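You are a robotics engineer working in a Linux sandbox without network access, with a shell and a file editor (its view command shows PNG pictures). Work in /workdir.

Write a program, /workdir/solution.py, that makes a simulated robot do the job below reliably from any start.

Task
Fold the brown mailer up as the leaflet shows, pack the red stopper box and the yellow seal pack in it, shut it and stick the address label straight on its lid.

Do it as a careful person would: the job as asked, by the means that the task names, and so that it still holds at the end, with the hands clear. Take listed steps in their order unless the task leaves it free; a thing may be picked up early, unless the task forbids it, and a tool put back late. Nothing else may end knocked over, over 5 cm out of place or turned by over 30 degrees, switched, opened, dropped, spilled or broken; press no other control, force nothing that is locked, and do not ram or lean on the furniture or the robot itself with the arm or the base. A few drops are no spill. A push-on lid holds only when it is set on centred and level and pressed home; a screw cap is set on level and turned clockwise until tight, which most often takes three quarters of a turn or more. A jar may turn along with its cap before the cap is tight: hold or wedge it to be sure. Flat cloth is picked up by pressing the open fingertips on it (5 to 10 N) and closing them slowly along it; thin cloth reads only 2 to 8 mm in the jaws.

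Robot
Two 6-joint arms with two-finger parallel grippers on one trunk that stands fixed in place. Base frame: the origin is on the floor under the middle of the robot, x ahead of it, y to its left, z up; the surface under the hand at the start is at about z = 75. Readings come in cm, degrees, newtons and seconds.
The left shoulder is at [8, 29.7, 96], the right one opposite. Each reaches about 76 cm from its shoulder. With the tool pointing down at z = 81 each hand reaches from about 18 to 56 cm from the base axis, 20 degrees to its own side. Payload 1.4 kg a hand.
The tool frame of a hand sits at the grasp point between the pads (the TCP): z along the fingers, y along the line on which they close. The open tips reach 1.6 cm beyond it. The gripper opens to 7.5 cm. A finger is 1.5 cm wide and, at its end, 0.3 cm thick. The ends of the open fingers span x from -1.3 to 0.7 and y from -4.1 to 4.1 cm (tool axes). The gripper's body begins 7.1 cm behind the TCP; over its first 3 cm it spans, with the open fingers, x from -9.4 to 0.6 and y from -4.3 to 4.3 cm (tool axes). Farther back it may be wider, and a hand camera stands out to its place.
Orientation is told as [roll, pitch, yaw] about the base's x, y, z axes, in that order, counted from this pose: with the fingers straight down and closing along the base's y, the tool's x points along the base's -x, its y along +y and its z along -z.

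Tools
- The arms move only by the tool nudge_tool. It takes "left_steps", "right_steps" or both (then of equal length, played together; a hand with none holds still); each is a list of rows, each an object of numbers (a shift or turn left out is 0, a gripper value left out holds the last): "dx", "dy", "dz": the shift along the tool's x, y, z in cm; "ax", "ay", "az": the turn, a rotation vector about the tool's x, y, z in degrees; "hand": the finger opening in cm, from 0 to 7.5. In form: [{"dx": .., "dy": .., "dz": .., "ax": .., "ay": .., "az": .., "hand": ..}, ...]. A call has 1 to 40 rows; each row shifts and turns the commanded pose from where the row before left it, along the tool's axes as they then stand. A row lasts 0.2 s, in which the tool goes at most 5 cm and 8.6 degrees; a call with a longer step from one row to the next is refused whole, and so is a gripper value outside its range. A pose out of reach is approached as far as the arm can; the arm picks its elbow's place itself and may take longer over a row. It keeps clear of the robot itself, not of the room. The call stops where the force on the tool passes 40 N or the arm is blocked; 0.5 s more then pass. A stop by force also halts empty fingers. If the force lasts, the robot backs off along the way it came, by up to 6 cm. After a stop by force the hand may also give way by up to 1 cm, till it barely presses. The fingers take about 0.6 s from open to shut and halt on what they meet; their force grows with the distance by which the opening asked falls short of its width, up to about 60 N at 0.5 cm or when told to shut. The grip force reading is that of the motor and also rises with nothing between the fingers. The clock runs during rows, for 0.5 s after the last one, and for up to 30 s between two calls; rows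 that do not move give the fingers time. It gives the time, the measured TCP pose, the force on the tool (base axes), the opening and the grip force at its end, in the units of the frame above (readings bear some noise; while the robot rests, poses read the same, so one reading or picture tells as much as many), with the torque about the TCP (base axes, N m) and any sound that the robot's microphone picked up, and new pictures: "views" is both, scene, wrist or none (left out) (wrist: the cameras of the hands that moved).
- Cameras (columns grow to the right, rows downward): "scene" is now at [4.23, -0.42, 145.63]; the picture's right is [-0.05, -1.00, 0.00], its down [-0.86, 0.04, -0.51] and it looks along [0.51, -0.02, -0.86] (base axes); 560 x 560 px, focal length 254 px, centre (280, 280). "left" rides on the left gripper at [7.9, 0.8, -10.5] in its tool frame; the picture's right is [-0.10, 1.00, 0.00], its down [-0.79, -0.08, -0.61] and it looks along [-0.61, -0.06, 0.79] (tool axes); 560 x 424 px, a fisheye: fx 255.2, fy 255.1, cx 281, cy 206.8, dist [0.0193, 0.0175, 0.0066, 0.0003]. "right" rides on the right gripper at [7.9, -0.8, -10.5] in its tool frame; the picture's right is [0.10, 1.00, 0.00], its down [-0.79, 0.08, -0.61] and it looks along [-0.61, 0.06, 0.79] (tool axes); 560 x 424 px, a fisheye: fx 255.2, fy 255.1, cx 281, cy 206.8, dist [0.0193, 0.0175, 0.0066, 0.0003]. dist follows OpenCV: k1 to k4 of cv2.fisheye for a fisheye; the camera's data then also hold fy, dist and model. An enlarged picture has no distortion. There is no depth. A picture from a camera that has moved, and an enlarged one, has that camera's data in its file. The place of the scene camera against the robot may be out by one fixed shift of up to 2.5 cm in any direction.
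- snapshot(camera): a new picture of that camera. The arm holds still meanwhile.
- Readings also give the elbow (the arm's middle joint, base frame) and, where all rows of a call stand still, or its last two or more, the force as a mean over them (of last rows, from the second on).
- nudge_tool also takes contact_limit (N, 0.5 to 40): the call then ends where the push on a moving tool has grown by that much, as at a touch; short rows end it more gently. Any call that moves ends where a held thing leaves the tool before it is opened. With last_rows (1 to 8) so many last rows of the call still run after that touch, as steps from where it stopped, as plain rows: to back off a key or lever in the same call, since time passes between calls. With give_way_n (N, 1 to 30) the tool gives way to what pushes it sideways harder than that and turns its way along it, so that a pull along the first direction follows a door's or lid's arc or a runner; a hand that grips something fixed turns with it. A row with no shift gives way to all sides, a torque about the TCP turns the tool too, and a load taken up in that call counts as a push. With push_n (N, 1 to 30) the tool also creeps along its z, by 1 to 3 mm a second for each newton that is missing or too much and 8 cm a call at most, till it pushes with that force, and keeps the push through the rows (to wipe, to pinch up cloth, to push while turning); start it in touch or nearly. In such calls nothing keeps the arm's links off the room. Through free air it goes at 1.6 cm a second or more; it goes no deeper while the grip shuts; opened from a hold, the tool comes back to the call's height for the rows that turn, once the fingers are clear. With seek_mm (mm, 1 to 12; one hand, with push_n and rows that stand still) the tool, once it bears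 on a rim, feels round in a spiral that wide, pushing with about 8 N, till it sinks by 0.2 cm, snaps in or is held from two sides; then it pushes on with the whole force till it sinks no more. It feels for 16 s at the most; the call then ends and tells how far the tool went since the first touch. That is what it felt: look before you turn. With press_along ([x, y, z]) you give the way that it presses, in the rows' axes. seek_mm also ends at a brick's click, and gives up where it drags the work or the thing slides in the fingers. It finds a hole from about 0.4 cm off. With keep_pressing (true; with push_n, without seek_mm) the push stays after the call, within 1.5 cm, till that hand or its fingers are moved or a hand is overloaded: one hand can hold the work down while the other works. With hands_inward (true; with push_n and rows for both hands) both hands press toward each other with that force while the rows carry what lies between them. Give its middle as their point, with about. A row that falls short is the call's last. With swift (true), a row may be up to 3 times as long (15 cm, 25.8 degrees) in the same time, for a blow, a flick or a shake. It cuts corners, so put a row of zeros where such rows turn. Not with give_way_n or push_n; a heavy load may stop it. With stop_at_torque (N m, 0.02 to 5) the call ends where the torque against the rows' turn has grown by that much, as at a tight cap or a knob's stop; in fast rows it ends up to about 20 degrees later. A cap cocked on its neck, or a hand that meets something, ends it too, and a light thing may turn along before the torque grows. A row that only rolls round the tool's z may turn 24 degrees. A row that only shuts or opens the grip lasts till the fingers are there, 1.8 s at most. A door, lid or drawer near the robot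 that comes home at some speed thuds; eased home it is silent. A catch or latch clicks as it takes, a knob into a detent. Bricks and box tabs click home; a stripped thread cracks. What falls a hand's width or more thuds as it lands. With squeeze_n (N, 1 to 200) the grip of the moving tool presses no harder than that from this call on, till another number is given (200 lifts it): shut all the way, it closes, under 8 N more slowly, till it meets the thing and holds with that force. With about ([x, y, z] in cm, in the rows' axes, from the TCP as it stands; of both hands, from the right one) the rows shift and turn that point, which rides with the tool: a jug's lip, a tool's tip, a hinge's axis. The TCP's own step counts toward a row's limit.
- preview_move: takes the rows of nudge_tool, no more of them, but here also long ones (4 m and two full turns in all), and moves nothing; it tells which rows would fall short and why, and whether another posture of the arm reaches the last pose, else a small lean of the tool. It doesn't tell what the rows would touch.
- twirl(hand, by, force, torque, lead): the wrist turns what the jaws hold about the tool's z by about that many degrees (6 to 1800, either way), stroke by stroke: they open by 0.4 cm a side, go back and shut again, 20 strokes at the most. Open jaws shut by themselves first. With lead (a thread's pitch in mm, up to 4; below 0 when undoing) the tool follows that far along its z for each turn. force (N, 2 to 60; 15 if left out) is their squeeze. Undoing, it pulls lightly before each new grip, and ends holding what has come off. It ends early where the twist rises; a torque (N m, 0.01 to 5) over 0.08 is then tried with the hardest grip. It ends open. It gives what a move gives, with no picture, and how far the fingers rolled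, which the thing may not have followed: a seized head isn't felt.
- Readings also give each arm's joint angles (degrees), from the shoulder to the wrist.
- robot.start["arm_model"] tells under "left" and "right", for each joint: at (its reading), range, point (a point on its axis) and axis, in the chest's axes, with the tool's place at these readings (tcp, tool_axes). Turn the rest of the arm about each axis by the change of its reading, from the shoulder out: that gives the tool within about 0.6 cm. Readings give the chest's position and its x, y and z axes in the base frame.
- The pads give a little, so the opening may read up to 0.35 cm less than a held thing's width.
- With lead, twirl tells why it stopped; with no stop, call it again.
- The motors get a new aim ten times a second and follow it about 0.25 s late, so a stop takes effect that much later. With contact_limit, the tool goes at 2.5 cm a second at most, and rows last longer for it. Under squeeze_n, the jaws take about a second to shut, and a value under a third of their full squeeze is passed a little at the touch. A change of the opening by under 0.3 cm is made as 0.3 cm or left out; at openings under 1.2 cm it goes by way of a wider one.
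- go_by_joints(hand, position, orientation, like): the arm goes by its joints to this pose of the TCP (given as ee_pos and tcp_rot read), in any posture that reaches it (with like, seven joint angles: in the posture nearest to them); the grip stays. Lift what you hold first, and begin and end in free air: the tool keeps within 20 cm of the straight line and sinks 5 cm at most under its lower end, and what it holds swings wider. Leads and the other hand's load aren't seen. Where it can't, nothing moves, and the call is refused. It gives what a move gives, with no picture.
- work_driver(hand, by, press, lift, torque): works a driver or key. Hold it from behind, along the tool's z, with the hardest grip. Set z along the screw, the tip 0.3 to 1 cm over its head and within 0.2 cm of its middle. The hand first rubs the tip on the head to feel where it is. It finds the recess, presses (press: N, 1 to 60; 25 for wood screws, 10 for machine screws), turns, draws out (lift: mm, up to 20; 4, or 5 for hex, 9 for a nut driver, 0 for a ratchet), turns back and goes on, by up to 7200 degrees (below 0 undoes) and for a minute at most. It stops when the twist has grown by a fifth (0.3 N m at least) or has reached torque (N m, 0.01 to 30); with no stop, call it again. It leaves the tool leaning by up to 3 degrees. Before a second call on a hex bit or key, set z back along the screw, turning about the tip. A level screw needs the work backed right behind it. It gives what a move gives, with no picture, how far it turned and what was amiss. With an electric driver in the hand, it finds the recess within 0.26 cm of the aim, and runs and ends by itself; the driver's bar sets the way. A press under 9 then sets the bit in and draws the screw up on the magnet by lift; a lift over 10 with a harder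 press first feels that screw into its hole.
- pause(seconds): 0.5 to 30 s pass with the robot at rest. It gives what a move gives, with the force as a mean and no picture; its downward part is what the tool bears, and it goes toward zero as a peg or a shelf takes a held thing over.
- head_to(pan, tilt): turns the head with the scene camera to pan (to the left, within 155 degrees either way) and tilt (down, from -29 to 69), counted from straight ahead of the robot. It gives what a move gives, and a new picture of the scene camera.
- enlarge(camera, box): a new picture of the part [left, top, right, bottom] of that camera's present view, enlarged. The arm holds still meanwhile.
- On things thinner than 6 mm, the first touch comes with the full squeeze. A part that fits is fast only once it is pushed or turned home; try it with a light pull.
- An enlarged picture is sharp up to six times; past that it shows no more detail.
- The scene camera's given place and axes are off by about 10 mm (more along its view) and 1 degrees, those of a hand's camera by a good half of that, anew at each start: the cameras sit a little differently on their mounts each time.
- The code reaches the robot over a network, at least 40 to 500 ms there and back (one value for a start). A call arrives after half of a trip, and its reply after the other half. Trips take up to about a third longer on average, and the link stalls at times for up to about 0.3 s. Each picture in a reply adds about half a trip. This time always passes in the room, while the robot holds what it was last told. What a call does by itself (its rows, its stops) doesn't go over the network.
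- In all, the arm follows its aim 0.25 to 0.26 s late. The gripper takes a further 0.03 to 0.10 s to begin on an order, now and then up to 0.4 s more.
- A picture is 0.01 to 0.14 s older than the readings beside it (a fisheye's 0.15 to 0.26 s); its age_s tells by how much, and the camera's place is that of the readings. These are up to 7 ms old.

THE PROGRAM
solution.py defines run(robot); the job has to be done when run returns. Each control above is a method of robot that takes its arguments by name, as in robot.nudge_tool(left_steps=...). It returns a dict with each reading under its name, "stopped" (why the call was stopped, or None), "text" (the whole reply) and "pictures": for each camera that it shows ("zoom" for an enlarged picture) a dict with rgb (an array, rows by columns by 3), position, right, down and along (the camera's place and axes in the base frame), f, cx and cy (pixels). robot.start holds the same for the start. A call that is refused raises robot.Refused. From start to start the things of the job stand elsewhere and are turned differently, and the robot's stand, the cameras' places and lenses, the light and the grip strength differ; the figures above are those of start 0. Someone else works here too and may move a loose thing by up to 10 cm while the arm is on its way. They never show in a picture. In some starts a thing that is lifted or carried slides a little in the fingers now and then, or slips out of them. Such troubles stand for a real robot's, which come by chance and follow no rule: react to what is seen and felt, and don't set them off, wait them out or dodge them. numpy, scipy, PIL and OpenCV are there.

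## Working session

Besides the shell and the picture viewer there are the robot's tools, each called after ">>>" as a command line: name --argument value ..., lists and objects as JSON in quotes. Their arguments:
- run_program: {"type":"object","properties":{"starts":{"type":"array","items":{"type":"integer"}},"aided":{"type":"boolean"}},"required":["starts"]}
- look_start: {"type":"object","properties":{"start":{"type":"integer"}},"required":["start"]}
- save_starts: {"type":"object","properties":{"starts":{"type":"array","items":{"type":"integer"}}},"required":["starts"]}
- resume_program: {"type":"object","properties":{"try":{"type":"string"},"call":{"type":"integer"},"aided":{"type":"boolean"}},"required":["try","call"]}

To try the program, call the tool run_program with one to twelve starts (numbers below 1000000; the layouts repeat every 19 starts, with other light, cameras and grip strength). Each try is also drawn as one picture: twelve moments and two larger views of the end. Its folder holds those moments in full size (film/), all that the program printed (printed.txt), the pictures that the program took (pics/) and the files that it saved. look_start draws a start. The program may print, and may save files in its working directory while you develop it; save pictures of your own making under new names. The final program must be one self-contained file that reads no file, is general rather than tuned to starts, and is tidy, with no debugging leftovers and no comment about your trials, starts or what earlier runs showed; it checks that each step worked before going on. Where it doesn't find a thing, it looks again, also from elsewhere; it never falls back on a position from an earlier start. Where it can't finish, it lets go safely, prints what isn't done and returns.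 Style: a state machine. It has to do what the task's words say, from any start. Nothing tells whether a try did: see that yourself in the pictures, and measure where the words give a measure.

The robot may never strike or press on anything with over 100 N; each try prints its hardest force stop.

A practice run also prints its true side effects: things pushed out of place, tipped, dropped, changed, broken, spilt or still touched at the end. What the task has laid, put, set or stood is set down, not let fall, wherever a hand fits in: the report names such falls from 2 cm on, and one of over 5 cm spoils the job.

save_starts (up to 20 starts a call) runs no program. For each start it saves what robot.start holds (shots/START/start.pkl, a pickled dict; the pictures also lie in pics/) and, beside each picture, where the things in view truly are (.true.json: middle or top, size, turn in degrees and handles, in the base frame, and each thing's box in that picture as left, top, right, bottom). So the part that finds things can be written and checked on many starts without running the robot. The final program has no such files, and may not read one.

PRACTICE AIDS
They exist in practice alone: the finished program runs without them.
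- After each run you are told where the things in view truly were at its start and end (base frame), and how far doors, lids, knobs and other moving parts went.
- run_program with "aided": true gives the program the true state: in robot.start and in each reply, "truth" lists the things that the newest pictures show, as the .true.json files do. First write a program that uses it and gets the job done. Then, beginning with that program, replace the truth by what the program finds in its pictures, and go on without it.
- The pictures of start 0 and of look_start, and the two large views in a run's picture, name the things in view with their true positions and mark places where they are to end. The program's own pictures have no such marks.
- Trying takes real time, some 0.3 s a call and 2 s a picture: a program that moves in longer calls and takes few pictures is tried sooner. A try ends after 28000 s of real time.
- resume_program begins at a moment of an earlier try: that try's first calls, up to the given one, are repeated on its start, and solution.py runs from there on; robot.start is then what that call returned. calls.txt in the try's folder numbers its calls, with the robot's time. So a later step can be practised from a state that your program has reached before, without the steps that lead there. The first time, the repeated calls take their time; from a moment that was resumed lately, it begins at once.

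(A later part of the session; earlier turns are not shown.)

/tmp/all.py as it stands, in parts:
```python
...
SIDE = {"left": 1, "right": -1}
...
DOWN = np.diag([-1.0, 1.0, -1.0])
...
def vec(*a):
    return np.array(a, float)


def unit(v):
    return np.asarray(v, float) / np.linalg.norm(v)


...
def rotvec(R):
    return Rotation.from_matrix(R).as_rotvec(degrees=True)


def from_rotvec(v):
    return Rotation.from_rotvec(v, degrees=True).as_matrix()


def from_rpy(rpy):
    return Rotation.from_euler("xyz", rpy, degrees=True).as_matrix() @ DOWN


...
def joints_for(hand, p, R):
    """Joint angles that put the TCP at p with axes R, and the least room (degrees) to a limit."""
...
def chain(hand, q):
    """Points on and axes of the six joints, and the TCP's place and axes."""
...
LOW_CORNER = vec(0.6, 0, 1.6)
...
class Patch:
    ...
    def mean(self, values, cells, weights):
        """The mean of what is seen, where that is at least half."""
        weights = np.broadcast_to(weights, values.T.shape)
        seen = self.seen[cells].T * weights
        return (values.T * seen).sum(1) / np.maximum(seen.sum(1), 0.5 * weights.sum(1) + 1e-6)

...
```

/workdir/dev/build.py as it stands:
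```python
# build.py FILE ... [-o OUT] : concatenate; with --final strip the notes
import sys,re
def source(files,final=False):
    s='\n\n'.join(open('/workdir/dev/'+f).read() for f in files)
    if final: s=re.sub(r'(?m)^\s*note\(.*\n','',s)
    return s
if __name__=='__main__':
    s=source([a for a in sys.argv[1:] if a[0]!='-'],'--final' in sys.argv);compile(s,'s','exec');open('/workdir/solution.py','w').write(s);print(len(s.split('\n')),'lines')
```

```bash
cd /workdir/dev; cat fin/e_eyes.py; cat cal.py; cat z_exp.py
```

```text
GAZES = ((0, 62), (22, 56), (-22, 56), (0, 48))
UNFIXED = (np.eye(3), np.zeros(3))
Sighting = namedtuple("Sighting", "axes turn shift ray tip tint")


def disc(radius):
    return cv2.getStructuringElement(cv2.MORPH_ELLIPSE, (2 * int(radius + 0.5) + 1,) * 2)


def ground(low, high, cell, height=0.0):
    """A grid of points over the table."""
    ticks = [np.arange(a, b, cell) for a, b in zip(low, high)]
    return np.stack(np.meshgrid(*ticks, [TABLE + height], indexing="ij"), -1)[:, :, 0]


def outside_of(outline, pixels):
    """How far each pixel lies outside the convex hull of the outline's points."""
    hull = outline[cv2.convexHull(outline.astype(np.float32), returnPoints=False)[:, 0]]
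    normals = (np.roll(hull, -1, 0) - hull) @ vec((0, -1), (1, 0))
    normals /= np.linalg.norm(normals, axis=1, keepdims=True) + 1e-9
    return (pixels @ normals.T - (hull * normals).sum(1)).max(1)


def overlay(view, mask, points, corners_at, guesses):
    """Move a convex thing, from the best of the guesses, till it covers what the mask shows at the points.

    Gives its parameters and the share of overlap.
    """
    pixels, shown = view.project(points), view.sample(mask.astype(np.float32), points[None])[0]

    def cover(x, blur):
        return expit(-outside_of(view.project(corners_at(x)), pixels) / view.scale(points[0]) / blur)

    x = min(guesses, key=lambda guess: np.abs(cover(guess, 0.3) - shown).sum())
    for blur in (0.3, 0.08):
        x = least_squares(lambda x: cover(x, blur) - shown, x, max_nfev=15, x_scale="jac").x
    covered = cover(x, 0.02)
    return x, np.minimum(covered, shown).sum() / max(np.maximum(covered, shown).sum(), 1)


def fingertip_error(view, pose):
    """How far from its expected place a hand's camera shows the tip of the shut fingers."""
    corner, across = pose.p + pose.R @ LOW_CORNER, pose.R[:, 1]
    out = unit(np.cross(across, corner - view.position))
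    out *= np.sign(out @ pose.R[:, 2])
    a, b = np.meshgrid(np.arange(-2.5, 1.5, 0.04), np.arange(-1.6, 1.61, 0.04), indexing="ij")
    shifts = a[..., None] * out + b[..., None] * across
    light = view.sample(view.light, corner + shifts)
    parts, _ = ndimage.label(light < np.percentile(light, (8, 70)).mean())
    finger = parts == np.bincount(parts[0][parts[0] > 0], minlength=1).argmax()
    top = np.flatnonzero(finger.any(1))[-4:]
    error = shifts[top][finger[top]].mean(0) + 0.06 * out
    return error if np.linalg.norm(error) < 1.3 else np.zeros(3)


def colour_of(view, name):
    """How much each pixel has the item's colour, from 0 to 1."""
    red, yellow = np.moveaxis(view.hues, 2, 0)
    if name.startswith("red"):
        return np.clip((red - 1.2 * np.abs(yellow) - 0.03) / 0.25, 0, 1)
    return np.clip((yellow - 1.6 * np.abs(red) - 0.03) / 0.25, 0, 1)


def in_sight(view, grid, mailer):
    """Where neither the robot nor the mailer hides a grid of points."""
    points = grid.reshape(-1, 3)
    return (view.shows(points) & (mailer.first_hit(view.position, points)[1] < 0)).reshape(grid.shape[:2])


class Patch:
    """The piece of a picture round a spot where an item may be.

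    Glare can turn an item's top white, so it is known by its outline and by the colour of its sides.
    """
    CELL, HALF = 0.1, 14

    def __init__(self, view, name, centre, mailer):
        grid = ground(centre[:2] - self.HALF, centre[:2] + self.HALF - self.CELL / 2, self.CELL, 3)
        self.centre, self.eye, self.corner = vec(*centre[:2], 0), view.position, grid[0, 0]
        self.logs, self.colour = view.sample(view.logs, grid), view.sample(colour_of(view, name), grid)
        seen = ndimage.binary_erosion(in_sight(view, grid[2::5, 2::5], mailer), border_value=1)
        self.seen = np.kron(seen, np.ones((5, 5), np.float32))
        light = self.logs.mean(2)
        bright = np.clip((light - min(np.median(light) + 0.1, 5.3)) / 0.15, 0, 1) * (view.sample(view.brown, grid) < 0.7)
        self.top = cv2.morphologyEx(np.maximum(self.colour, bright), cv2.MORPH_CLOSE, disc(5))

    def cells(self, points):
        rays = points - self.eye
        spots = self.eye[:2] + rays[..., :2] * (self.corner[2] - self.eye[2]) / rays[..., 2:]
        return tuple(np.clip((spots - self.corner[:2]) / self.CELL + 0.5, 0, len(self.seen) - 1).astype(int).T)

    def mean(self, values, cells, weights):
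        """The mean of what is seen, where that is at least half."""
        weights = np.broadcast_to(weights, values.T.shape)
        seen = self.seen[cells].T * weights
        return (values.T * seen).sum(1) / np.maximum(seen.sum(1), 0.5 * weights.sum(1) + 1e-6)

    def share(self, image, points, weights=1.0):
        cells = self.cells(points)
        return self.mean(image[cells], cells, weights)

    def edge(self, points, across, weights):
        inner, outer = self.cells(points - across), self.cells(points + across)
        change = np.abs(self.logs[inner] - self.logs[outer]).max(2)
        return self.mean(change / (change + 0.08), outer, weights)

    def likeness(self, size, spots, yaw, width):
        """How much the picture looks like a block with that yaw at each of the spots."""
        outline = np.c_[rectangle(-size[0] / 2, size[0] / 2, -size[1] / 2, size[1] / 2), np.zeros(4)] @ turn(EZ, yaw).T
        sides = [(np.linspace(a, b, int(np.linalg.norm(b - a) / 0.8) + 2)[1:-1], unit(np.cross(b - a, EZ)))
                 for a, b in zip(outline, np.roll(outline, -1, 0))]
        out = np.vstack([np.broadcast_to(normal, points.shape) for points, normal in sides])
        foot, up = np.vstack([points for points, _ in sides]) + spots[:, None] + EZ * TABLE, EZ * size[2]
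        facing = np.maximum(((self.eye - foot) * out).sum(2), 0)
        rim, inset = foot + (facing == 0)[..., None] * up, foot + up - (0.2 + width) * out
        edges = self.edge(np.hstack([rim, foot + up]), width * np.vstack([out, out]),
                          np.hstack([np.ones_like(facing), 0.4 * (facing > 0)]))
        coloured = np.maximum(self.share(self.colour, foot + up / 2, facing), self.share(self.colour, inset))
        return (edges * np.minimum(0.3 + coloured, 1) + 0.5 * (self.share(self.top, inset) - 1)
                - 0.3 * self.share(self.colour, rim + (0.3 + width) * out))

    def fit(self, sizes, widths=(0.4, 0.25, 0.25, 0.15)):
        """The item of one of these sizes that suits the picture best, and how well it does."""
        fits = []
        for i, size in enumerate(sizes):
            place, steps, turns = self.centre, np.arange(-4.8, 5, 0.6), np.arange(-90, 90, 10)
            for width in (0.4, *widths):
                spots = vec(*place[:2], 0) + [(a, b, 0) for a in steps for b in steps]
                worths = np.array([self.likeness(size, spots, place[2] + angle, width) for angle in turns])
                worths -= 0.005 * np.linalg.norm(spots - self.centre, axis=1)
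                j, k = np.unravel_index(worths.argmax(), worths.shape)
                place = vec(*spots[k, :2], place[2] + turns[j])
                steps, turns = np.linspace(-1.5, 1.5, 7) * width, np.linspace(-25, 25, 9) * width
            fits.append((Item(place, size), worths.max() - 0.1 * i))
        return max(fits, key=lambda fit: fit[1])


def lying(name):
    """An item's sizes when it lies flat and when it stands on its long side."""
    length, width, thickness = SIZES[name]
    return (length, width, thickness), (length, thickness, width)


class Eyes:
    """The cameras, and how to find the things of the job in their pictures."""

    def __init__(self, arms):
        self.arms, self.fix, self.tint, self.overview = arms, UNFIXED, None, None
        self.gaze, self.hand_cameras = GAZES[0], {}

    def view(self, picture):
        return View(picture, self.fix, self.arms.cover(), self.tint)

    def wide(self, gaze=None):
        pan, tilt = gaze or self.gaze
        picture = self.arms.call("head_to", pan=pan, tilt=tilt)["pictures"]["scene"]
        if self.tint is None:
            self.tint = View(picture, self.fix).tint
        self.overview = self.view(picture)
        return self.overview

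    def search(self, finder, *arguments):
        """Try a finder on a new wide picture and, if need be, with the head turned elsewhere."""
        for gaze in dict.fromkeys((self.gaze, *GAZES)):
            self.wide(gaze)
            found = finder(*arguments)
            if found is not None:
                break
        if gaze != self.gaze:
            self.wide()
        return found

    def close(self, point, size):
        """An enlarged picture, size cm wide, round a point."""
        half = min(round(size / 2 * self.overview.scale(point)), 279)
        left, top = (int(x) for x in np.clip(self.overview.project(point) - half, 0, 559 - 2 * half))
        reply = self.arms.call("enlarge", camera="scene", box=[left, top, left + 2 * half, top + 2 * half])
        return self.view(reply["pictures"]["zoom"])

    def correct(self, T, start, end):
        """Put the camera right, so that what it showed at start it shows at end, turned by T."""
        R, shift = self.fix
        self.fix = T @ R, T @ (shift - start) + end
        self.overview = View(self.overview.picture, self.fix, self.overview.arms, self.tint)

    def find_blank(self):
        """The flat blank. Its size and flatness also tell the camera's height and tilt."""
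        worth, shape = locate(self.overview, Shape(vec(38, 2, TABLE), np.eye(3), {}), 20, range(-180, 180, 5))
        if worth < 0.25:
            return None
        view = self.close(shape.origin + 8 * shape.M[:, 0], 68)
        shape = refine(view, shape, (3, 3, 2, 1, 1, 4), {}, (1.0, 0.6, 0.4, 0.25, 0.15, 0.1))[0]
        note("blank", worth, share_met(view, shape), shape.origin, rotvec(shape.M))
        if share_met(view, shape) < 0.3:
            return None
        T = from_rotvec(np.degrees(np.cross(shape.M[:, 2], EZ)))
        origin = (view.position + T @ (shape.origin - view.position)) * vec(1, 1, 0) + EZ * TABLE
        self.correct(T, shape.origin, origin)
        return Shape(origin, turn(EZ, heading(T @ shape.M[:, 0])), {})

    def sight(self, hand, blank):
        """What a hand's camera tells over the flat blank: how the hand is truly turned and shifted."""
        pose = self.arms.reading(hand)
        view = View(self.arms.call("snapshot", camera=hand)["pictures"][hand], UNFIXED, self.arms.cover())
        shapes = [blank, locate(view, blank, 6, range(-9, 10, 3))[1]]
        shapes = [refine(view, s, (2, 2, 1, 4, 4, 4), {}, (1.5, 1.2, 1, 0.8, 0.6, 0.4, 0.25))[0] for s in shapes]
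        shapes = [refine(view, s, (2, 2, 2, 4, 4, 4), {}, (0.25, 0.15, 0.1, 0.1))[0] for s in shapes]
        shape = max(shapes, key=lambda s: agreement(view, s))
        T = blank.M @ shape.M.T
        error = fingertip_error(view, pose)
        tcp = T @ (pose.p + error - shape.origin) + blank.origin
        note("sight", hand, share_met(view, shape), rotvec(T), tcp - pose.p, error @ pose.R)
        if share_met(view, shape) < 0.35 or np.linalg.norm(rotvec(T)) > 12:
            return None
        ray = unit(pose.p + pose.R @ LOW_CORNER - view.position)
        return Sighting(joint_axes(hand, pose), rotvec(T), tcp - pose.p, ray, error @ pose.R, view.tint)

    def calibrate(self, sightings):
        """Put the hands' readings and the scene camera right, so that they agree. Gives the shift of the scene."""
        shifts = {}
        for hand, seen in sightings.items():
            # The motors tell the height well, so an error in height is the camera's, along its view.
            rows = np.vstack([np.c_[EX, EY, one.ray] for one in seen])
            shifts[hand] = np.linalg.lstsq(rows, np.concatenate([one.shift for one in seen]), rcond=None)[0] * (1, 1, 0)
        common = np.mean(list(shifts.values()), 0)
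        for hand, seen in sightings.items():
            rows = np.vstack([one.axes.T for one in seen] + [np.eye(6) / 6])
            turns = np.concatenate([one.turn for one in seen] + [np.zeros(6)])
            self.arms.skew[hand] = np.linalg.lstsq(rows, turns, rcond=None)[0]
            # A hand that is pitched against its reading also lies a little higher or lower than that.
            self.arms.offset[hand] = (shifts[hand] - common) / 2 - 0.085 * self.arms.skew[hand][1:4].sum() * EZ
            self.hand_cameras[hand] = np.median([one.tip for one in seen], 0), seen[0].tint
            note("calibrated", hand, self.arms.skew[hand], self.arms.offset[hand], common, rows @ self.arms.skew[hand] - turns)
        self.correct(np.eye(3), common, np.zeros(3))
        return -common

    def item_near(self, name, mailer, centre):
        for _ in range(2):
            item, worth = Patch(self.close(vec(*centre[:2], TABLE), 26), name, centre, mailer).fit(lying(name))
            note("item", name, item.place, item.size[2], worth)
            if worth < 0.4 or np.abs(item.place[:2] - centre[:2]).max() < 4:
                break
            centre = item.place
        return item if worth > 0.6 else None

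    def item_below(self, hand, name, mailer, item):
        """Where a hand's camera shows an item against the fingers, if it shows it near its expected place."""
        picture = self.arms.call("snapshot", camera=hand)["pictures"][hand]
        read, true, (error, tint) = self.arms.reading(hand), self.arms.pose(hand), self.hand_cameras[hand]
        T = true.R @ read.R.T
        view = View(picture, (T, true.p - T @ (read.p + read.R @ error)), self.arms.cover(), tint)
        seen, worth = Patch(view, name, item.place, mailer).fit([item.size], (0.4, 0.25, 0.25))
        off = (seen.place - item.place) @ turn(EZ, item.place[2])
        off[2] = wrap(2 * off[2]) / 2
        note("below", name, item.place, off, worth)
        if worth < 0.6 or not near(off, 0, (3.5, 3, 15)):
            return None
        return item._replace(place=item.place + turn(EZ, item.place[2]) @ (off * (0.5, 1, 1)))

    def find_item(self, name, mailer):
        """An item, on the table or in the mailer."""
        view, grid = self.overview, ground((15, -50), (90, 60), 0.5, 1)
        colour = view.sample(colour_of(view, name), grid) * in_sight(view, grid, mailer)
        blobs = ndimage.gaussian_filter(colour, 3) - 1.5 * ndimage.gaussian_filter(colour, 12)
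        peaks = (blobs == ndimage.maximum_filter(blobs, 17)) & (blobs > 0.01)
        fits = [Patch(view, name, spot, mailer).fit(lying(name)[:1], ()) for spot in grid[peaks][np.argsort(-blobs[peaks])[:5]]]
        for guess, worth in sorted(fits, key=lambda fit: -fit[1])[:3]:
            item = worth > 0.25 and self.item_near(name, mailer, guess.place)
            if item:
                return item
        return None

    def paper_at(self, view, points, corners_at, guesses):
        """Fit the label to the white paper that the picture shows at the points."""
        points = points[view.shows(points)]
        if len(points) < 500:
            return guesses[0], 0
        paper = np.percentile(view.sample(view.light, points[None]), 95)
        mask = ndimage.binary_fill_holes((view.light > paper - 0.3) & (view.brown < 0.6)).astype(np.uint8)
        mask = cv2.morphologyEx(mask, cv2.MORPH_CLOSE, disc(0.5 * view.scale(points[0])))
        return overlay(view, ndimage.binary_fill_holes(mask), points, corners_at, guesses)

    def find_label(self):
        """The label's place on its feeder; its heading runs from its free end to the feeder."""
        grid = ground((22, -62), (78, 20), 0.5, FEEDER[2])
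        light, best = self.overview.sample(self.overview.light, grid), (0, None)
        cells = ground((-11, -11), (11.1, 11.1), 0.5) - EZ * TABLE
        for yaw in range(-80, 81, 10):
            along, across, _ = np.moveaxis(cells @ turn(EZ, yaw), 2, 0)
            paper = (np.abs(along) < LABEL[0] / 2) & (np.abs(across) < LABEL[1] / 2)
            feeder = (np.abs(along - 2) < 7) & (np.abs(across) < 5.5) & ~paper
            template = paper / paper.sum() - feeder / feeder.sum()
            score = cv2.matchTemplate(light, template.astype(np.float32), cv2.TM_CCORR)
            if score.max() > best[0]:
                best = score.max(), vec(*grid[22:, 22:][np.unravel_index(score.argmax(), score.shape)][:2], yaw)
        worth, place = best
        if worth < 0.5:
            return None
        view = self.close(put(EZ * FEEDER[2], place), 24)
        points = put(ground((-6.5, -5), (6.5, 5), 0.15, FEEDER[2] - TABLE).reshape(-1, 3), place)
        place, overlap = self.paper_at(view, points, lambda x: put(corners(LABEL, FEEDER[2]), x), [place])
        note("label", worth, place, overlap)
        return place if overlap > 0.8 else None

    def label_at(self, middle, M):
        """How a label expected at middle with axes M lies in its plane (shift and turn), and how well that fits."""
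        points = (ground((-6, -4.5), (6, 4.5), 0.15).reshape(-1, 3) - EZ * TABLE) @ M.T + middle
        return self.paper_at(self.close(middle, 20), points,
                             lambda x: (put(corners(LABEL), x) - EZ * TABLE) @ M.T + middle, [np.zeros(3)])

    def map_room(self, blank, items, label):
        """The table's outline, and points on all that stands on it and is not to be moved."""
        view, cell = self.overview, 0.5
        grid = ground((17.5, -70), (88, 65), cell)
        pixels = view.project(grid.reshape(-1, 3))

        def round_about(points, margin):
            near = outside_of(view.project(points), pixels) < margin * view.scale(points[0])
            return near.reshape(grid.shape[:2])

        logs = view.sample(view.logs, grid)
        steep = sum(ndimage.gaussian_gradient_magnitude(logs[..., i], 0.8) for i in range(3)) > 0.13
        red, yellow = np.moveaxis(view.sample(cv2.GaussianBlur(view.hues, (0, 0), 1.5), grid), 2, 0)
        gray = (np.abs(red + yellow) < 0.33) & (np.abs(red - yellow) < 0.11)
        loose = ndimage.binary_dilation((blank.first_hit(view.position, grid.reshape(-1, 3))[0] >= 0)
                                        .reshape(gray.shape), disc(4))
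        parts, _ = ndimage.label(ndimage.binary_opening(gray & ~steep, disc(2)))
        feeder = vec(*put(vec(4.15, 0, 0), label)[:2], label[2])
        beside = ndimage.binary_dilation(loose, disc(3))

        def parts_at(seeds):
            return np.isin(parts, np.flatnonzero(np.bincount(parts[seeds & (parts > 0)], minlength=1) > 20))

        table = parts_at(beside & (grid[..., 0] > blank.origin[0]))
        (front, right, _), (back, left, _) = np.percentile(grid[table], (0.2, 99.8), axis=0) + vec((-1,), (1,))
        beside |= round_about(put(corners(FEEDER), feeder), 5) & (grid[..., 0] < feeder[0])
        table |= parts_at(beside & (grid[..., 0] > front + 2))
        right = min(right, grid[table][:, 1].min())
        for item in items:
            loose |= round_about(put(corners(item.size), item.place), 3)
        unknown = ~(table | loose | round_about(put(corners(FEEDER), feeder), 2.5))
        unknown &= view.shows(grid.reshape(-1, 3)).reshape(table.shape) & (grid[..., 0] > front + 3)
        unknown = ndimage.binary_opening(unknown & (grid[..., 1] < left - 3) & (grid[..., 0] < back), disc(5))
        rim = unknown & ~ndimage.binary_erosion(unknown, disc(1)) & (np.indices(unknown.shape).sum(0) % 2 == 0)
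        low = ndimage.binary_dilation(red > 0.6, disc(14))
        fixed = [block_points(feeder, feeder[2], FEEDER), put(corners(LABEL, FEEDER[2]), label)]
        fixed += [grid[rim & (~low | (z < 4))] + EZ * z for z in np.arange(0, 26, 1.75)]
        return Room(self.arms, rectangle(front, back, right, left), np.vstack(fixed))
"""camera poses against the true blank for run 044 -> cal.pkl"""
import sys;ARG=sys.argv[1:];sys.argv=sys.argv[:1]
exec(open('/workdir/dev/rp.py').read().split("if __name__")[0])
from lay import layouts
LAY=layouts();OUT={}
for run in ARG:
    L=pickle.load(open('/workdir/runs/%s/log.pkl'%run,'rb'));k=int(run.split('start')[1])%19;m=LAY[k]['brown mailer']
    blank=Shape(vec(*m['centre'][:2],75),turn(EZ,m['yaw']+90),{})
    for c,(n,a,r) in enumerate(L):
        if n!='snapshot' or a['camera']=='scene': continue
        h=a['camera']
        class R_: start=r;Refused=Exception
        A=Arms(R_);pose=A.reading(h)
        view=View(r['pictures'][h],UNFIXED,A.cover())
        shapes=[blank,locate(view,blank,6,range(-9,10,3))[1]]
        shapes=[refine(view,s,(2,2,1,4,4,4),{},(1.5,1.2,1,.8,.6,.4,.25))[0] for s in shapes]
        shapes=[refine(view,s,(2,2,2,4,4,4),{},(.25,.15,.1,.1,.07))[0] for s in shapes]
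        shape=max(shapes,key=lambda s:agreement(view,s));T=blank.M@shape.M.T
        err=fingertip_error(view,pose)
        tcp=T@(pose.p-shape.origin)+blank.origin
        OUT.setdefault((run,h),[]).append(dict(c=c,pose=tuple(pose[:2]),T=T,tcp=tcp,err=err@pose.R,share=share_met(view,shape),q=r[h+'_joint angles'],cam=view.position))
    print(run,flush=True)
pickle.dump(OUT,open('/tmp/cal_%s.pkl'%ARG[0],'wb'))
def run(robot):
    robot = Logged(robot); job = Job(robot)
    try:
        job.park(); job.plan = lambda: None; job.survey()
        x0, y0, _ = job.place
        LIST = [((-8, 0, 8), (90, 0, 45, 20)), ((-2, 0, 8), (90, 0, 45, 20)), ((-4, 2, 9), (70, 35, 5)), ((4, 8, 14), (90, 27, 0)), ((0, 0, 9), (25, 25, 8)),
                ((0, 14, 9), (0, 40, 15)), ((0, 8, 10), (0, 45, 32)), ((2, 6, 9), (0, 0, 30)), ((8, 8, 9), (0, 0, 45)), ((14, 8, 9), (0, 0, 32)), ((5, 0, 12), (0, -10, 20)),
                ((3, 8, 9), (0, 0, 0)), ((-8, 10, 9), (0, 0, 10)), ((-7, 10, 9), (-90, 0, 0))]
        for hand in SIDE:
            for spot, lean in LIST:
                pose = Side.of(hand, vec(np.clip(x0, 36, 44), np.clip(y0, -4, 6), 0)).tip(spot, lean)
                if job.room.admits(hand, pose, 2, (5, 0)):
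                    try:
                        job.travel(hand, pose); job.arms.call("snapshot", camera=hand)
                    except Trouble as t: note("TROUBLE", t)
            job.park(hand)
    finally: save_log()
```

```bash
cd /workdir/dev; cat > /tmp/c1.py <<'E'
import sys;sys.argv=sys.argv[:1]
exec(open('/workdir/dev/rp.py').read().split("if __name__")[0])
np.set_printoptions(precision=2,suppress=True,linewidth=200)
C=pickle.load(open('/workdir/dev/cal.pkl','rb'))
for k,v in C.items():
    if '384' not in k[0] and '381' not in k[0]: continue
    print(k)
    for d in v:
        p,R=d['pose'];q=joints_for(k[1],p,R)[0]
        print('%3d'%d['c'],'p',p.round(0),'q',q.round(0),'sh %.2f'%d['share'],'rot',rotvec(d['T']).round(1),'dp',(d['tcp']+R@d['err']-p).round(1),'err',d['err'].round(2))
E
python /tmp/c1.py
```

```text
('044_start384', 'left')
  5 p [38.  9. 86.] q [ 21.  16. 120.  17.  70.  31.] sh 0.71 rot [-2.3 -6.5  0.6] dp [-0.5 -0.7  1.2] err [-0.13  0.53 -0.08]
  7 p [33. 12. 87.] q [ 26.  17. 112.  51.  90.  85.] sh 0.66 rot [-2.5 -6.1  0.8] dp [-0.2 -1.2  0.7] err [-0.17  0.56 -0.1 ]
  9 p [40. 11. 89.] q [ 26.  22.  99.  47.  68. -62.] sh 0.63 rot [-2.7 -5.3  0.7] dp [-0.2 -0.7  0.9] err [-0.13  0.36 -0.08]
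 26 p [34.  6. 84.] q [ 53.  12. 142. -13. 108. -54.] sh 0.68 rot [-5.2 -2.9  0.6] dp [-1.1 -0.9  1.6] err [-0.2   0.32 -0.12]
 28 p [40.  7. 84.] q [ 45.  18. 133. -12. 102. -61.] sh 0.72 rot [-4.4 -4.   0. ] dp [-1.6 -1.   1.7] err [-0.16  0.36 -0.1 ]
 30 p [39.  9. 85.] q [ 24.  26. 105.  35.  61. -41.] sh 0.64 rot [-2.5 -6.1  0.2] dp [-0.3 -0.7  0.6] err [-0.1   0.42 -0.06]
 32 p [47. 14. 90.] q [ 16.  41.  67.  71.  64. -74.] sh 0.68 rot [-2.  -5.9  1. ] dp [-0.3 -0.8  0.4] err [-0.16  0.33 -0.1 ]
 34 p [43.  7. 85.] q [24. 40. 82. 47. 71.  3.] sh 0.71 rot [-2.7 -6.3  0.2] dp [-0.3 -0.8  0.5] err [-0.09  0.52 -0.06]
 36 p [43. 21. 84.] q [ -3.  32. 104.  35.  50.   6.] sh 0.65 rot [ 0.6 -6.6  0.3] dp [-0.5 -0.2  0.4] err [-0.13  0.56 -0.08]
 38 p [42. 15. 85.] q [  6.  19. 129.  -5.  56.  32.] sh 0.69 rot [-0.6 -6.   0.3] dp [-0.9 -0.5  1.5] err [0. 0. 0.]
 40 p [44. 12. 85.] q [ 28.  28. 100.  30. 103.  23.] sh 0.72 rot [-4.  -6.2  0.8] dp [-0.4 -1.4  1. ] err [-0.13  0.5  -0.08]
 42 p [50. 14. 85.] q [ 24.  28. 106.  10. 106.  16.] sh 0.75 rot [-3.2 -5.8  0.2] dp [-1.  -1.2  1.3] err [-0.09  0.53 -0.06]
 44 p [56. 14. 85.] q [19. 49. 65. 41. 99. 15.] sh 0.78 rot [-2.2 -6.6  0.6] dp [-0.8 -1.1  1.1] err [-0.13  0.44 -0.08]
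 46 p [48.  6. 88.] q [ 34.  58.  41.  75. 109.  28.] sh 0.71 rot [-3.9 -5.9  0.4] dp [-0.6 -1.2  0.1] err [-0.06  0.49 -0.04]
 48 p [46. 14. 85.] q [20. 60. 44. 81. 90. 18.] sh 0.75 rot [-1.9 -7.2  0.6] dp [-0.6 -1.  -0.3] err [-0.06  0.54 -0.04]
 50 p [35. 16. 85.] q [ 25.  24. 106.  48.  93.  22.] sh 0.74 rot [-2.5 -5.6  0.8] dp [-0.7 -0.9 -0.1] err [0.04 0.57 0.03]
 52 p [36. 16. 85.] q [ 17.  23. 108.  56.  90. 106.] sh 0.76 rot [-1.5 -6.5  0.2] dp [ 0.1 -1.2  0.7] err [-0.23  0.57 -0.14]
('044_start384', 'right')
 12 p [38. -9. 87.] q [ 21.  15. 120.  18.  69.  30.] sh 0.68 rot [-0.4  4.6 -2.4] dp [ 0.1 -0.7 -0.5] err [-0.36  0.25 -0.22]
 14 p [ 33. -12.  87.] q [ 26.  16. 112.  51.  90.  86.] sh 0.77 rot [ 0.1  4.1 -3.5] dp [ 0.2 -1.  -0.1] err [-0.34  0.18 -0.2 ]
 16 p [ 40. -11.  89.] q [ 26.  22.  99.  47.  67. -62.] sh 0.68 rot [-1.   4.6 -3.1] dp [-0.3 -1.  -0.3] err [-0.44  0.1  -0.26]
 55 p [34.  6. 85.] q [ 65.  27. 123. -17. 117. -46.] sh 0.63 rot [-3.1  3.3 -1.2] dp [ 1.3 -1.7 -1.6] err [-0.3   0.06 -0.18]
 57 p [40.  5. 85.] q [ 58.  31. 117. -18. 113. -52.] sh 0.53 rot [-2.9  3.7 -0.5] dp [ 1.  -1.6 -1.8] err [-0.24  0.11 -0.14]
 59 p [39.  3. 85.] q [ 40.  30. 101.  18.  68. -25.] sh 0.59 rot [-2.5  4.1 -1.3] dp [ 0.3 -1.7 -1. ] err [-0.4   0.05 -0.24]
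 61 p [47. -3. 91.] q [ 30.  38.  70.  53.  68. -59.] sh 0.66 rot [-1.5  4.6 -2.8] dp [-0.3 -1.  -0.8] err [-0.44  0.08 -0.26]
 63 p [43.  5. 86.] q [38. 43. 76. 35. 77. 15.] sh 0.70 rot [-2.   4.5 -2.4] dp [ 0.3 -1.5 -0.9] err [-0.38  0.15 -0.22]
 65 p [43. -9. 85.] q [ 16.  25. 116.   7.  59.  27.] sh 0.72 rot [ 0.   5.2 -1.9] dp [-0.  -0.5 -0.6] err [-0.37  0.23 -0.22]
 67 p [42. -3. 86.] q [ 26.  21. 132. -27.  72.  46.] sh 0.68 rot [-0.7  5.3 -1.2] dp [ 0.3 -1.  -1.5] err [-0.37  0.28 -0.22]
 69 p [44.  0. 86.] q [ 42.  34.  91.  27. 110.  36.] sh 0.69 rot [-0.9  3.4 -2.4] dp [ 0.3 -1.3 -1.2] err [-0.44  0.17 -0.26]
 71 p [50. -2. 86.] q [ 39.  35.  98.   4. 117.  28.] sh 0.71 rot [-0.7  3.9 -1.4] dp [ 0.  -1.1 -1.5] err [-0.4  -0.01 -0.24]
 73 p [56. -2. 86.] q [ 32.  52.  60.  35. 107.  26.] sh 0.71 rot [-0.6  3.5 -2.2] dp [-0.  -1.  -1.2] err [-0.41  0.16 -0.24]
 75 p [35. -4. 86.] q [41. 27. 98. 43. 98. 38.] sh 0.75 rot [-2.  3. -3.] dp [ 0.4 -1.1 -0.7] err [-0.37  0.17 -0.22]
('044_start381', 'left')
  5 p [38.  9. 86.] q [ 22.  16. 120.  17.  70.  31.] sh 0.44 rot [ 2.8  3.7 -1. ] dp [ 0.7  0.8 -0.9] err [-0.47 -0.07 -0.28]
  7 p [33. 12. 87.] q [ 26.  16. 112.  52.  90.  86.] sh 0.46 rot [ 2.5  2.7 -0.6] dp [ 0.4  1.2 -0.7] err [-0.57 -0.02 -0.34]
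  9 p [40. 11. 89.] q [ 25.  22.  98.  47.  68. -62.] sh 0.79 rot [ 3.4  3.4 -1. ] dp [ 0.1  0.5 -0.7] err [-0.4  -0.04 -0.24]
 26 p [34.  6. 84.] q [ 55.  10. 149. -28. 110. -51.] sh 0.91 rot [ 5.5  2.1 -0.6] dp [ 1.1  1.1 -1.5] err [-0.33 -0.1  -0.2 ]
 28 p [39.  6. 85.] q [ 46.  17. 141. -29. 104. -58.] sh 0.80 rot [ 4.8  2.4 -0.6] dp [ 0.9  0.9 -1.7] err [-0.36 -0.14 -0.22]
 30 p [38.  9. 86.] q [ 25.  17. 118.  19.  61. -37.] sh 0.74 rot [ 3.2  3.3 -1.2] dp [ 0.2  0.4 -1.1] err [-0.4   0.01 -0.24]
 32 p [47. 14. 91.] q [ 16.  28.  87.  52.  63. -71.] sh 0.76 rot [ 2.7  3.5 -1. ] dp [-0.2 -0.1 -0.8] err [-0.37 -0.06 -0.23]
 34 p [43.  6. 86.] q [25. 29. 98. 29. 70.  5.] sh 0.66 rot [ 2.9  3.4 -0.8] dp [ 0.5  0.7 -1. ] err [-0.47  0.02 -0.28]
 36 p [42. 21. 85.] q [ -3.  22. 118.  18.  50.   9.] sh 0.62 rot [ 0.4  3.8 -0.8] dp [ 0.5 -0.4 -0.7] err [-0.51  0.07 -0.31]
 38 p [42. 15. 86.] q [  7.  15. 140. -24.  58.  35.] sh 0.55 rot [ 1.4  3.5 -0.1] dp [ 0.5 -0.4 -1.7] err [0. 0. 0.]
 40 p [44. 12. 86.] q [ 28.  20. 113.  16. 103.  26.] sh 0.54 rot [ 3.   3.4 -0.5] dp [ 0.5  0.9 -1.2] err [-0.47  0.03 -0.29]
 42 p [49. 13. 86.] q [ 25.  23. 118.  -7. 107.  19.] sh 0.60 rot [ 2.8  3.7 -0.8] dp [ 0.6  0.1 -1.3] err [-0.42 -0.38 -0.26]
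 44 p [56. 14. 86.] q [ 20.  39.  85.  22. 100.  18.] sh 0.70 rot [ 2.1  3.5 -1.4] dp [ 0.2  0.6 -1.2] err [-0.44  0.   -0.27]
 46 p [47.  5. 89.] q [ 35.  42.  67.  55. 108.  32.] sh 0.66 rot [ 3.4  3.1 -0.8] dp [ 0.5  1.  -1. ] err [-0.44 -0.   -0.27]
 48 p [46. 14. 86.] q [20. 44. 70. 61. 89. 21.] sh 0.59 rot [ 2.3  3.4 -0.8] dp [ 0.3  0.5 -0.5] err [-0.47 -0.03 -0.28]
 50 p [34. 16. 86.] q [ 25.  13. 118.  36.  93.  25.] sh 0.58 rot [ 2.4  3.3 -0.6] dp [ 0.5  0.9 -0.8] err [-0.47  0.03 -0.28]
 52 p [36. 16. 86.] q [ 18.  12. 121.  43.  89. 109.] sh 0.40 rot [ 1.8  2.4 -0.9] dp [-0.1  1.  -1. ] err [-0.54 -0.11 -0.33]
('044_start381', 'right')
 12 p [38. -9. 86.] q [ 21.  16. 120.  17.  69.  30.] sh 0.57 rot [ 0.5  1.7 -0.5] dp [ 0.9  0.2 -1. ] err [0.18 0.09 0.11]
 14 p [ 33. -12.  87.] q [ 26.  17. 112.  52.  90.  86.] sh 0.94 rot [ 1.1  1.9 -1.2] dp [ 0.6 -0.8 -0.9] err [0.25 0.08 0.15]
 16 p [ 40. -11.  89.] q [ 25.  22.  99.  47.  67. -62.] sh 0.61 rot [-0.4  1.4 -1.2] dp [-0.2  0.8 -0.9] err [0.18 0.01 0.11]
 55 p [34.  6. 84.] q [ 66.  28. 120. -11. 118. -44.] sh 0.51 rot [-0.7  1.2 -0.5] dp [ 0.8  0.4 -1.3] err [ 0.28 -0.08  0.17]
 57 p [40.  6. 84.] q [ 58.  32. 114. -12. 113. -51.] sh 0.53 rot [-0.6  1.2 -0.3] dp [ 0.6  0.6 -1.4] err [ 0.29 -0.07  0.17]
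 59 p [38.  3. 85.] q [ 40.  32.  97.  23.  68. -24.] sh 0.49 rot [-1.1  1.6 -0. ] dp [ 0.2  0.7 -0.9] err [0.15 0.01 0.09]
 61 p [47. -2. 91.] q [ 31.  42.  64.  58.  68. -57.] sh 0.52 rot [-0.6  1.5 -0.9] dp [-0.3  0.8 -1. ] err [ 0.18 -0.03  0.1 ]
 63 p [43.  6. 86.] q [39. 46. 71. 40. 77. 17.] sh 0.55 rot [-0.3  1.7 -0.3] dp [ 0.8  0.1 -1. ] err [ 0.15 -0.05  0.09]
 65 p [42. -9. 85.] q [ 16.  26. 114.  10.  59.  29.] sh 0.57 rot [ 0.6  2.  -0.2] dp [ 0.8  0.5 -0.9] err [0.21 0.06 0.13]
 67 p [42. -3. 86.] q [ 27.  22. 130. -23.  73.  48.] sh 0.61 rot [ 0.  2. -0.] dp [ 1.   0.1 -0.8] err [0.32 0.24 0.19]
 69 p [44.  0. 86.] q [ 42.  37.  86.  32. 110.  37.] sh 0.64 rot [ 0.3  1.8 -0.7] dp [ 1.1 -0.4 -1. ] err [0.18 0.01 0.11]
 71 p [49. -2. 85.] q [ 39.  37.  94.  10. 117.  29.] sh 0.67 rot [ 0.3  1.7 -0.1] dp [ 1.  -0.  -0.9] err [0.25 0.02 0.15]
 73 p [56. -2. 86.] q [ 33.  55.  55.  40. 107.  27.] sh 0.76 rot [ 0.4  1.9 -0.6] dp [ 0.8 -0.  -1. ] err [0.18 0.02 0.11]
 75 p [35. -4. 85.] q [42. 30. 95. 47. 98. 40.] sh 0.50 rot [ 0.   1.7 -1.1] dp [ 0.9 -0.3 -1.1] err [0.24 0.01 0.14]
```

```bash
cd /workdir/dev; cat > /tmp/c2.py <<'E'
import sys;sys.argv=sys.argv[:1]
exec(open('/workdir/dev/rp.py').read().split("if __name__")[0])
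np.set_printoptions(precision=2,suppress=True,linewidth=200)
C=pickle.load(open('/workdir/dev/cal.pkl','rb'))
for k,v in C.items():
    h=k[1]; v=[d for d in v if d['share']>.35]
    Q=[joints_for(h,*d['pose'])[0] for d in v]
    def res(x,prior=True):
        out=[]
        for d,q in zip(v,Q):
            p,R=d['pose']; c=(d['cam']-p)@R
            _,_,p1,R1=chain(h,q+x[:6]); _,_,p0,R0=chain(h,q)
            p1=p1+p-p0
            cam=p1+R1@(c+x[9:12])+x[12:15]; Rc=R1@from_rotvec(x[6:9])
            obs=d['tcp']+d['T']@(d['cam']-p)
            out+=list((cam-obs)/.2)+list(rotvec(Rc@(d['T']@R).T)/.4)
        if prior: out+=list(x[:6]/5)+list(x[6:9]/1)+list(x[9:12]/.6)+list(x[12:15]/W)
        return np.array(out)
    for W in (.001,1):
        s=least_squares(res,np.zeros(15),loss='soft_l1');x=s.x;r=res(x,False).reshape(-1,6)*([.2]*3+[.4]*3)
        print(k[0][-3:],h[0],'d',x[:6].round(1),'eps',x[6:9].round(1),'tau',x[9:12].round(1),'c',x[12:].round(1),'rms',np.sqrt((r**2).mean(0)),'err',np.median([d['err'] for d in v],0).round(2))
E
python /tmp/c2.py
```

```text
384 l d [ 1.5 -3.9  5.9 -8.6  0.5  2.1] eps [-0.1 -0.2  0.2] tau [ 0.6 -0.3 -0.4] c [-0. -0.  0.] rms [0.59 0.54 0.39 0.55 0.59 0.29] err [-0.13  0.5  -0.08]
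384 l d [ 0.2 -0.   0.  -6.5  0.4  0.9] eps [ 0.2 -0.2  0.2] tau [ 0.5 -0.4 -0.1] c [-2.4  0.1  0.2] rms [0.22 0.23 0.12 0.32 0.43 0.27] err [-0.13  0.5  -0.08]
384 r d [-1.9  2.3 -2.3  4.  -0.9  1. ] eps [-0.2  0.3  0.1] tau [ 0.3 -0.   0.2] c [0. 0. 0.] rms [0.28 0.39 0.16 0.35 0.42 0.61] err [-0.37  0.15 -0.22]
384 r d [-1.2  0.5  0.4  3.3 -0.8  1.5] eps [-0.   0.1  0.1] tau [ 0.4 -0.  -0. ] c [ 1.2  0.2 -0.2] rms [0.23 0.22 0.17 0.44 0.36 0.53] err [-0.37  0.15 -0.22]
390 l d [-0.6 -0.7  1.8 -2.2 -2.1  2.4] eps [0.2 0.3 0.1] tau [ 0.4 -0.2 -0.7] c [-0.  0. -0.] rms [0.17 0.15 0.12 0.27 0.32 0.31] err [-0.13  0.25 -0.08]
390 l d [-0.8  0.1  0.3 -1.5 -2.1  2.2] eps [0.2 0.4 0.1] tau [ 0.4 -0.2 -0.6] c [-0.5  0.2 -0.1] rms [0.12 0.14 0.1  0.28 0.29 0.31] err [-0.13  0.25 -0.08]
390 r d [ 0.1  1.  -0.6  0.6  1.1 -3.8] eps [-0.1  0.  -0.2] tau [-0.2  0.1  0.3] c [ 0.  0. -0.] rms [0.1  0.17 0.12 0.22 0.16 0.27] err [-0.06  0.03 -0.04]
390 r d [ 0.2  0.1  0.3  0.6  1.1 -3.8] eps [-0.1  0.  -0.1] tau [-0.2  0.1  0.1] c [ 0.3  0.2 -0.2] rms [0.09 0.14 0.11 0.22 0.16 0.27] err [-0.06  0.03 -0.04]
381 l d [-0.4  3.1 -3.7  4.8  1.3 -1.4] eps [0.8 0.3 0. ] tau [0.1 0.  0.6] c [0. 0. 0.] rms [0.25 0.51 0.21 0.32 0.28 0.47] err [-0.44 -0.02 -0.27]
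381 l d [ 0.4  0.1  0.8  3.3  1.4 -0.7] eps [0.6 0.3 0. ] tau [0.2 0.  0.6] c [ 1.8 -0.1  0.1] rms [0.16 0.15 0.14 0.31 0.22 0.4 ] err [-0.44 -0.02 -0.27]
381 r d [-0.7  0.7 -0.1  0.4 -0.9  0.4] eps [ 0.1  0.5 -0. ] tau [-1.   0.1  0.7] c [ 0. -0. -0.] rms [0.15 0.16 0.13 0.22 0.15 0.24] err [0.2  0.01 0.12]
381 r d [-0.4 -0.1  0.1  1.1 -0.8  0.6] eps [ 0.1  0.5 -0. ] tau [-1.   0.1  0.6] c [ 0.3 -0.  -0.6] rms [0.13 0.13 0.13 0.21 0.15 0.23] err [0.2  0.01 0.12]
391 l d [-1.5  2.1 -2.6  4.3  0.6  0.6] eps [ 0.4 -0.2  0.1] tau [-0.3 -0.2  0.4] c [ 0.  0. -0.] rms [0.25 0.48 0.15 0.41 0.52 0.39] err [0.28 0.04 0.17]
391 l d [ 0.1 -0.2  0.5  3.5  0.8  1.9] eps [ 0.  -0.2  0. ] tau [-0.2 -0.2  0.2] c [ 1.6  0.3 -0.3] rms [0.19 0.18 0.12 0.31 0.28 0.28] err [0.28 0.04 0.17]
391 r d [ 1.   0.2  0.1 -0.3  3.3  2.6] eps [ 0.3 -0.2  0. ] tau [0.  0.1 0.4] c [-0.  0. -0.] rms [0.17 0.17 0.15 0.65 0.25 0.25] err [-0.23  0.12 -0.14]
391 r d [ 0.5 -0.5  0.5  0.1  3.2  2.1] eps [ 0.2 -0.2  0. ] tau [-0.   0.1  0.2] c [ 0.   0.5 -0.5] rms [0.14 0.19 0.11 0.61 0.2  0.26] err [-0.23  0.12 -0.14]
392 l d [-0.8  2.  -2.8  4.3 -0.3  0.9] eps [-0.3 -0.4 -0.2] tau [-0.1  0.2  0.1] c [ 0. -0.  0.] rms [0.48 0.25 0.34 0.36 0.39 0.42] err [ 0.18 -0.29  0.11]
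392 l d [-0.6  0.6 -0.   3.  -0.3  1. ] eps [-0.3 -0.4 -0.2] tau [-0.1  0.2  0. ] c [ 0.9 -0.4  0.1] rms [0.48 0.13 0.3  0.37 0.4  0.42] err [ 0.18 -0.29  0.11]
392 r d [ 0.7 -1.8  3.6 -5.1  0.6  1.1] eps [-0.1 -0.4 -0.2] tau [ 0.5  0.5 -0.5] c [-0. -0. -0.] rms [0.42 0.33 0.15 0.36 0.26 0.22] err [-0.31 -0.57 -0.18]
392 r d [ 0.4 -0.1 -0.3 -2.8  0.5  0.8] eps [-0.2 -0.4 -0.2] tau [ 0.5  0.5 -0.3] c [-1.3 -0.3 -0.4] rms [0.13 0.17 0.12 0.32 0.23 0.21] err [-0.31 -0.57 -0.18]
```

```bash
cd /workdir/dev; cat > /tmp/c3.py <<'E'
import sys;sys.argv=sys.argv[:1]
exec(open('/workdir/dev/rp.py').read().split("if __name__")[0])
np.set_printoptions(precision=2,suppress=True,linewidth=200)
C=pickle.load(open('/workdir/dev/cal.pkl','rb'))
for k,v in C.items():
    h=k[1]; v=[d for d in v if d['share']>.35]
    L=pickle.load(open('/workdir/runs/%s/log.pkl'%k[0],'rb'));r0=L[0][2]
    qs=joints_for(h,np.array(r0[h+'_ee_pos']),from_rpy(r0[h+'_tcp_rot']))[0]
    Q=[joints_for(h,*d['pose'])[0] for d in v]
    err=np.median([d['err'] for d in v if d['err'].any()],0)
    def res(x,prior=True):
        out=[]
        for d,q in zip(v,Q):
            p,R=d['pose']; c=(d['cam']-p)@R
            _,_,p1,R1=chain(h,q+x[:6]); _,_,p0,R0=chain(h,q)
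            p1=p1+p-p0
            cam=p1+R1@(c+x[9:12])+x[12:15]; Rc=R1@from_rotvec(x[6:9])
            obs=d['tcp']+d['T']@(d['cam']-p)
            out+=list((cam-obs)/.2)+list(rotvec(Rc@(d['T']@R).T)/.4)
        if prior:
            out+=list(x[:6]/[.5,.5,.5,5,5,5])+list(x[6:9]/.6)+list(x[9:12]/.6)+list(x[12:15]/3)
            seen=(LOW_CORNER-c-x[9:12])@from_rotvec(x[6:9])
            out+=list(np.cross(unit(seen),LOW_CORNER+err-c)/.05)
        return np.array(out)
    s=least_squares(res,np.zeros(15),loss='soft_l1');x=s.x;r=res(x,False).reshape(-1,6)*([.2]*3+[.4]*3)
    print(k[0][-3:],h[0],'d',x[:6].round(1),'eps',x[6:9].round(1),'tau',x[9:12].round(1),'c',x[12:].round(1),'rms',np.sqrt((r**2).mean(0)))
    def dp(q): return (chain(h,q+x[:6])[2]-chain(h,q)[2]+x[12:15]).round(1)
    print('     start',np.round(r0[h+'_ee_pos']),dp(qs),' mid',dp(joints_for(h,vec(40,20*SIDE[h],85),DOWN)[0]),' fwd',dp(joints_for(h,vec(40,30*SIDE[h],85),DOWN)[0]),' ctr',dp(joints_for(h,vec(40,0,85),DOWN)[0]))
E
python /tmp/c3.py
```

```text
384 l d [ 0.2  0.   0.  -6.5  0.4  0.7] eps [ 0.2 -0.2  0.1] tau [ 0.4 -0.4 -0.3] c [-2.5 -0.   0.1] rms [0.24 0.24 0.12 0.31 0.43 0.28]
     start [ 22.  40. 100.] [-0.   1.2 -0.2]  mid [ 0.2 -0.8 -0.3]  fwd [ 0.3 -0.1 -0.3]  ctr [-0.3 -1.8 -0.2]
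384 r d [-0.9  0.2  0.2  3.7 -0.7  1.9] eps [ 0.1  0.  -0. ] tau [ 0.5 -0.2  0. ] c [ 1.4  0.1 -0.4] rms [0.23 0.22 0.18 0.51 0.34 0.52]
     start [27. -3. 96.] [ 0.5 -1.1 -0.3]  mid [-0.1 -0.5 -0.2]  fwd [-0.3 -0.1 -0.2]  ctr [ 0.4 -1.1 -0.3]
390 l d [-0.6  0.1  0.1 -1.4 -2.1  2.4] eps [0.1 0.4 0.1] tau [ 0.4 -0.2 -0.6] c [-0.5  0.3 -0.1] rms [0.12 0.14 0.1  0.29 0.31 0.3 ]
     start [ 22.  40. 100.] [ 0.2 -0.  -0.3]  mid [-0.  -0.2 -0.2]  fwd [ 0.  -0.1 -0.2]  ctr [-0.1 -0.3 -0.1]
390 r d [ 0.2  0.1  0.1  0.8  1.1 -3.5] eps [-0.1  0.1 -0.4] tau [-0.1 -0.1  0.3] c [ 0.3  0.2 -0.2] rms [0.09 0.15 0.11 0.24 0.17 0.28]
     start [ 33. -22.  99.] [ 0.  -0.4 -0.2]  mid [-0.  -0.3 -0.2]  fwd [-0.1 -0.3 -0.2]  ctr [ 0.1 -0.4 -0.3]
381 l d [ 0.4  0.1  0.5  3.5  1.3 -0.4] eps [0.5 0.3 0.3] tau [0.2 0.1 0.6] c [ 1.7 -0.1 -0. ] rms [0.14 0.16 0.15 0.32 0.24 0.4 ]
     start [ 22.  40. 100.] [ 0.1 -0.5  0.1]  mid [0.  0.5 0. ]  fwd [-0.1  0.1  0.1]  ctr [ 0.4  1.1 -0.1]
381 r d [-0.3 -0.  -0.1  1.1 -0.8  0.8] eps [ 0.1  0.6 -0.1] tau [-0.9  0.1  0.8] c [ 0.3 -0.2 -0.4] rms [0.14 0.15 0.13 0.2  0.17 0.25]
     start [27.  0. 96.] [ 0.  -0.4 -0.2]  mid [-0.1 -0.1 -0.2]  fwd [-0.1 -0.  -0.3]  ctr [-0.  -0.3 -0.2]
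391 l d [ 0.1 -0.1  0.3  3.5  0.8  2.3] eps [-0.  -0.2  0.3] tau [-0.3 -0.  -0. ] c [ 1.6  0.3 -0.4] rms [0.21 0.19 0.11 0.34 0.28 0.27]
     start [ 22.  40. 100.] [ 0.1 -0.4 -0.2]  mid [ 0.1  0.7 -0.1]  fwd [-0.   0.3 -0.1]  ctr [ 0.4  1.2 -0.2]
391 r d [ 0.5 -0.2  0.   0.1  3.2  2.4] eps [ 0.2 -0.1 -0.3] tau [ 0.1 -0.1  0.4] c [-0.2  0.5 -0.3] rms [0.15 0.22 0.11 0.58 0.22 0.26]
     start [27. -4. 96.] [ 0.3  0.1 -0.3]  mid [-0.   0.  -0.2]  fwd [-0.2 -0.  -0.2]  ctr [ 0.2  0.2 -0.3]
392 l d [-0.5  0.2  0.1  3.3 -0.2  1.2] eps [-0.3 -0.4 -0.1] tau [-0.1  0.2 -0. ] c [ 1.  -0.4 -0.1] rms [0.47 0.13 0.3  0.38 0.39 0.43]
     start [ 22.  40. 100.] [-0.3 -1.   0.1]  mid [-0.4  0.1  0.1]  fwd [-0.5 -0.2  0.1]  ctr [ 0.1  0.7 -0. ]
392 r d [ 0.4 -0.1 -0.2 -3.   0.5  0.8] eps [-0.2 -0.3 -0.2] tau [ 0.6  0.5 -0.1] c [-1.3 -0.3 -0.2] rms [0.14 0.19 0.11 0.33 0.23 0.21]
     start [ 34. -20.  96.] [-0.   0.2 -0.3]  mid [ 0.   0.2 -0.2]  fwd [ 0.1 -0.1 -0.2]  ctr [-0.3  0.7 -0.2]
```

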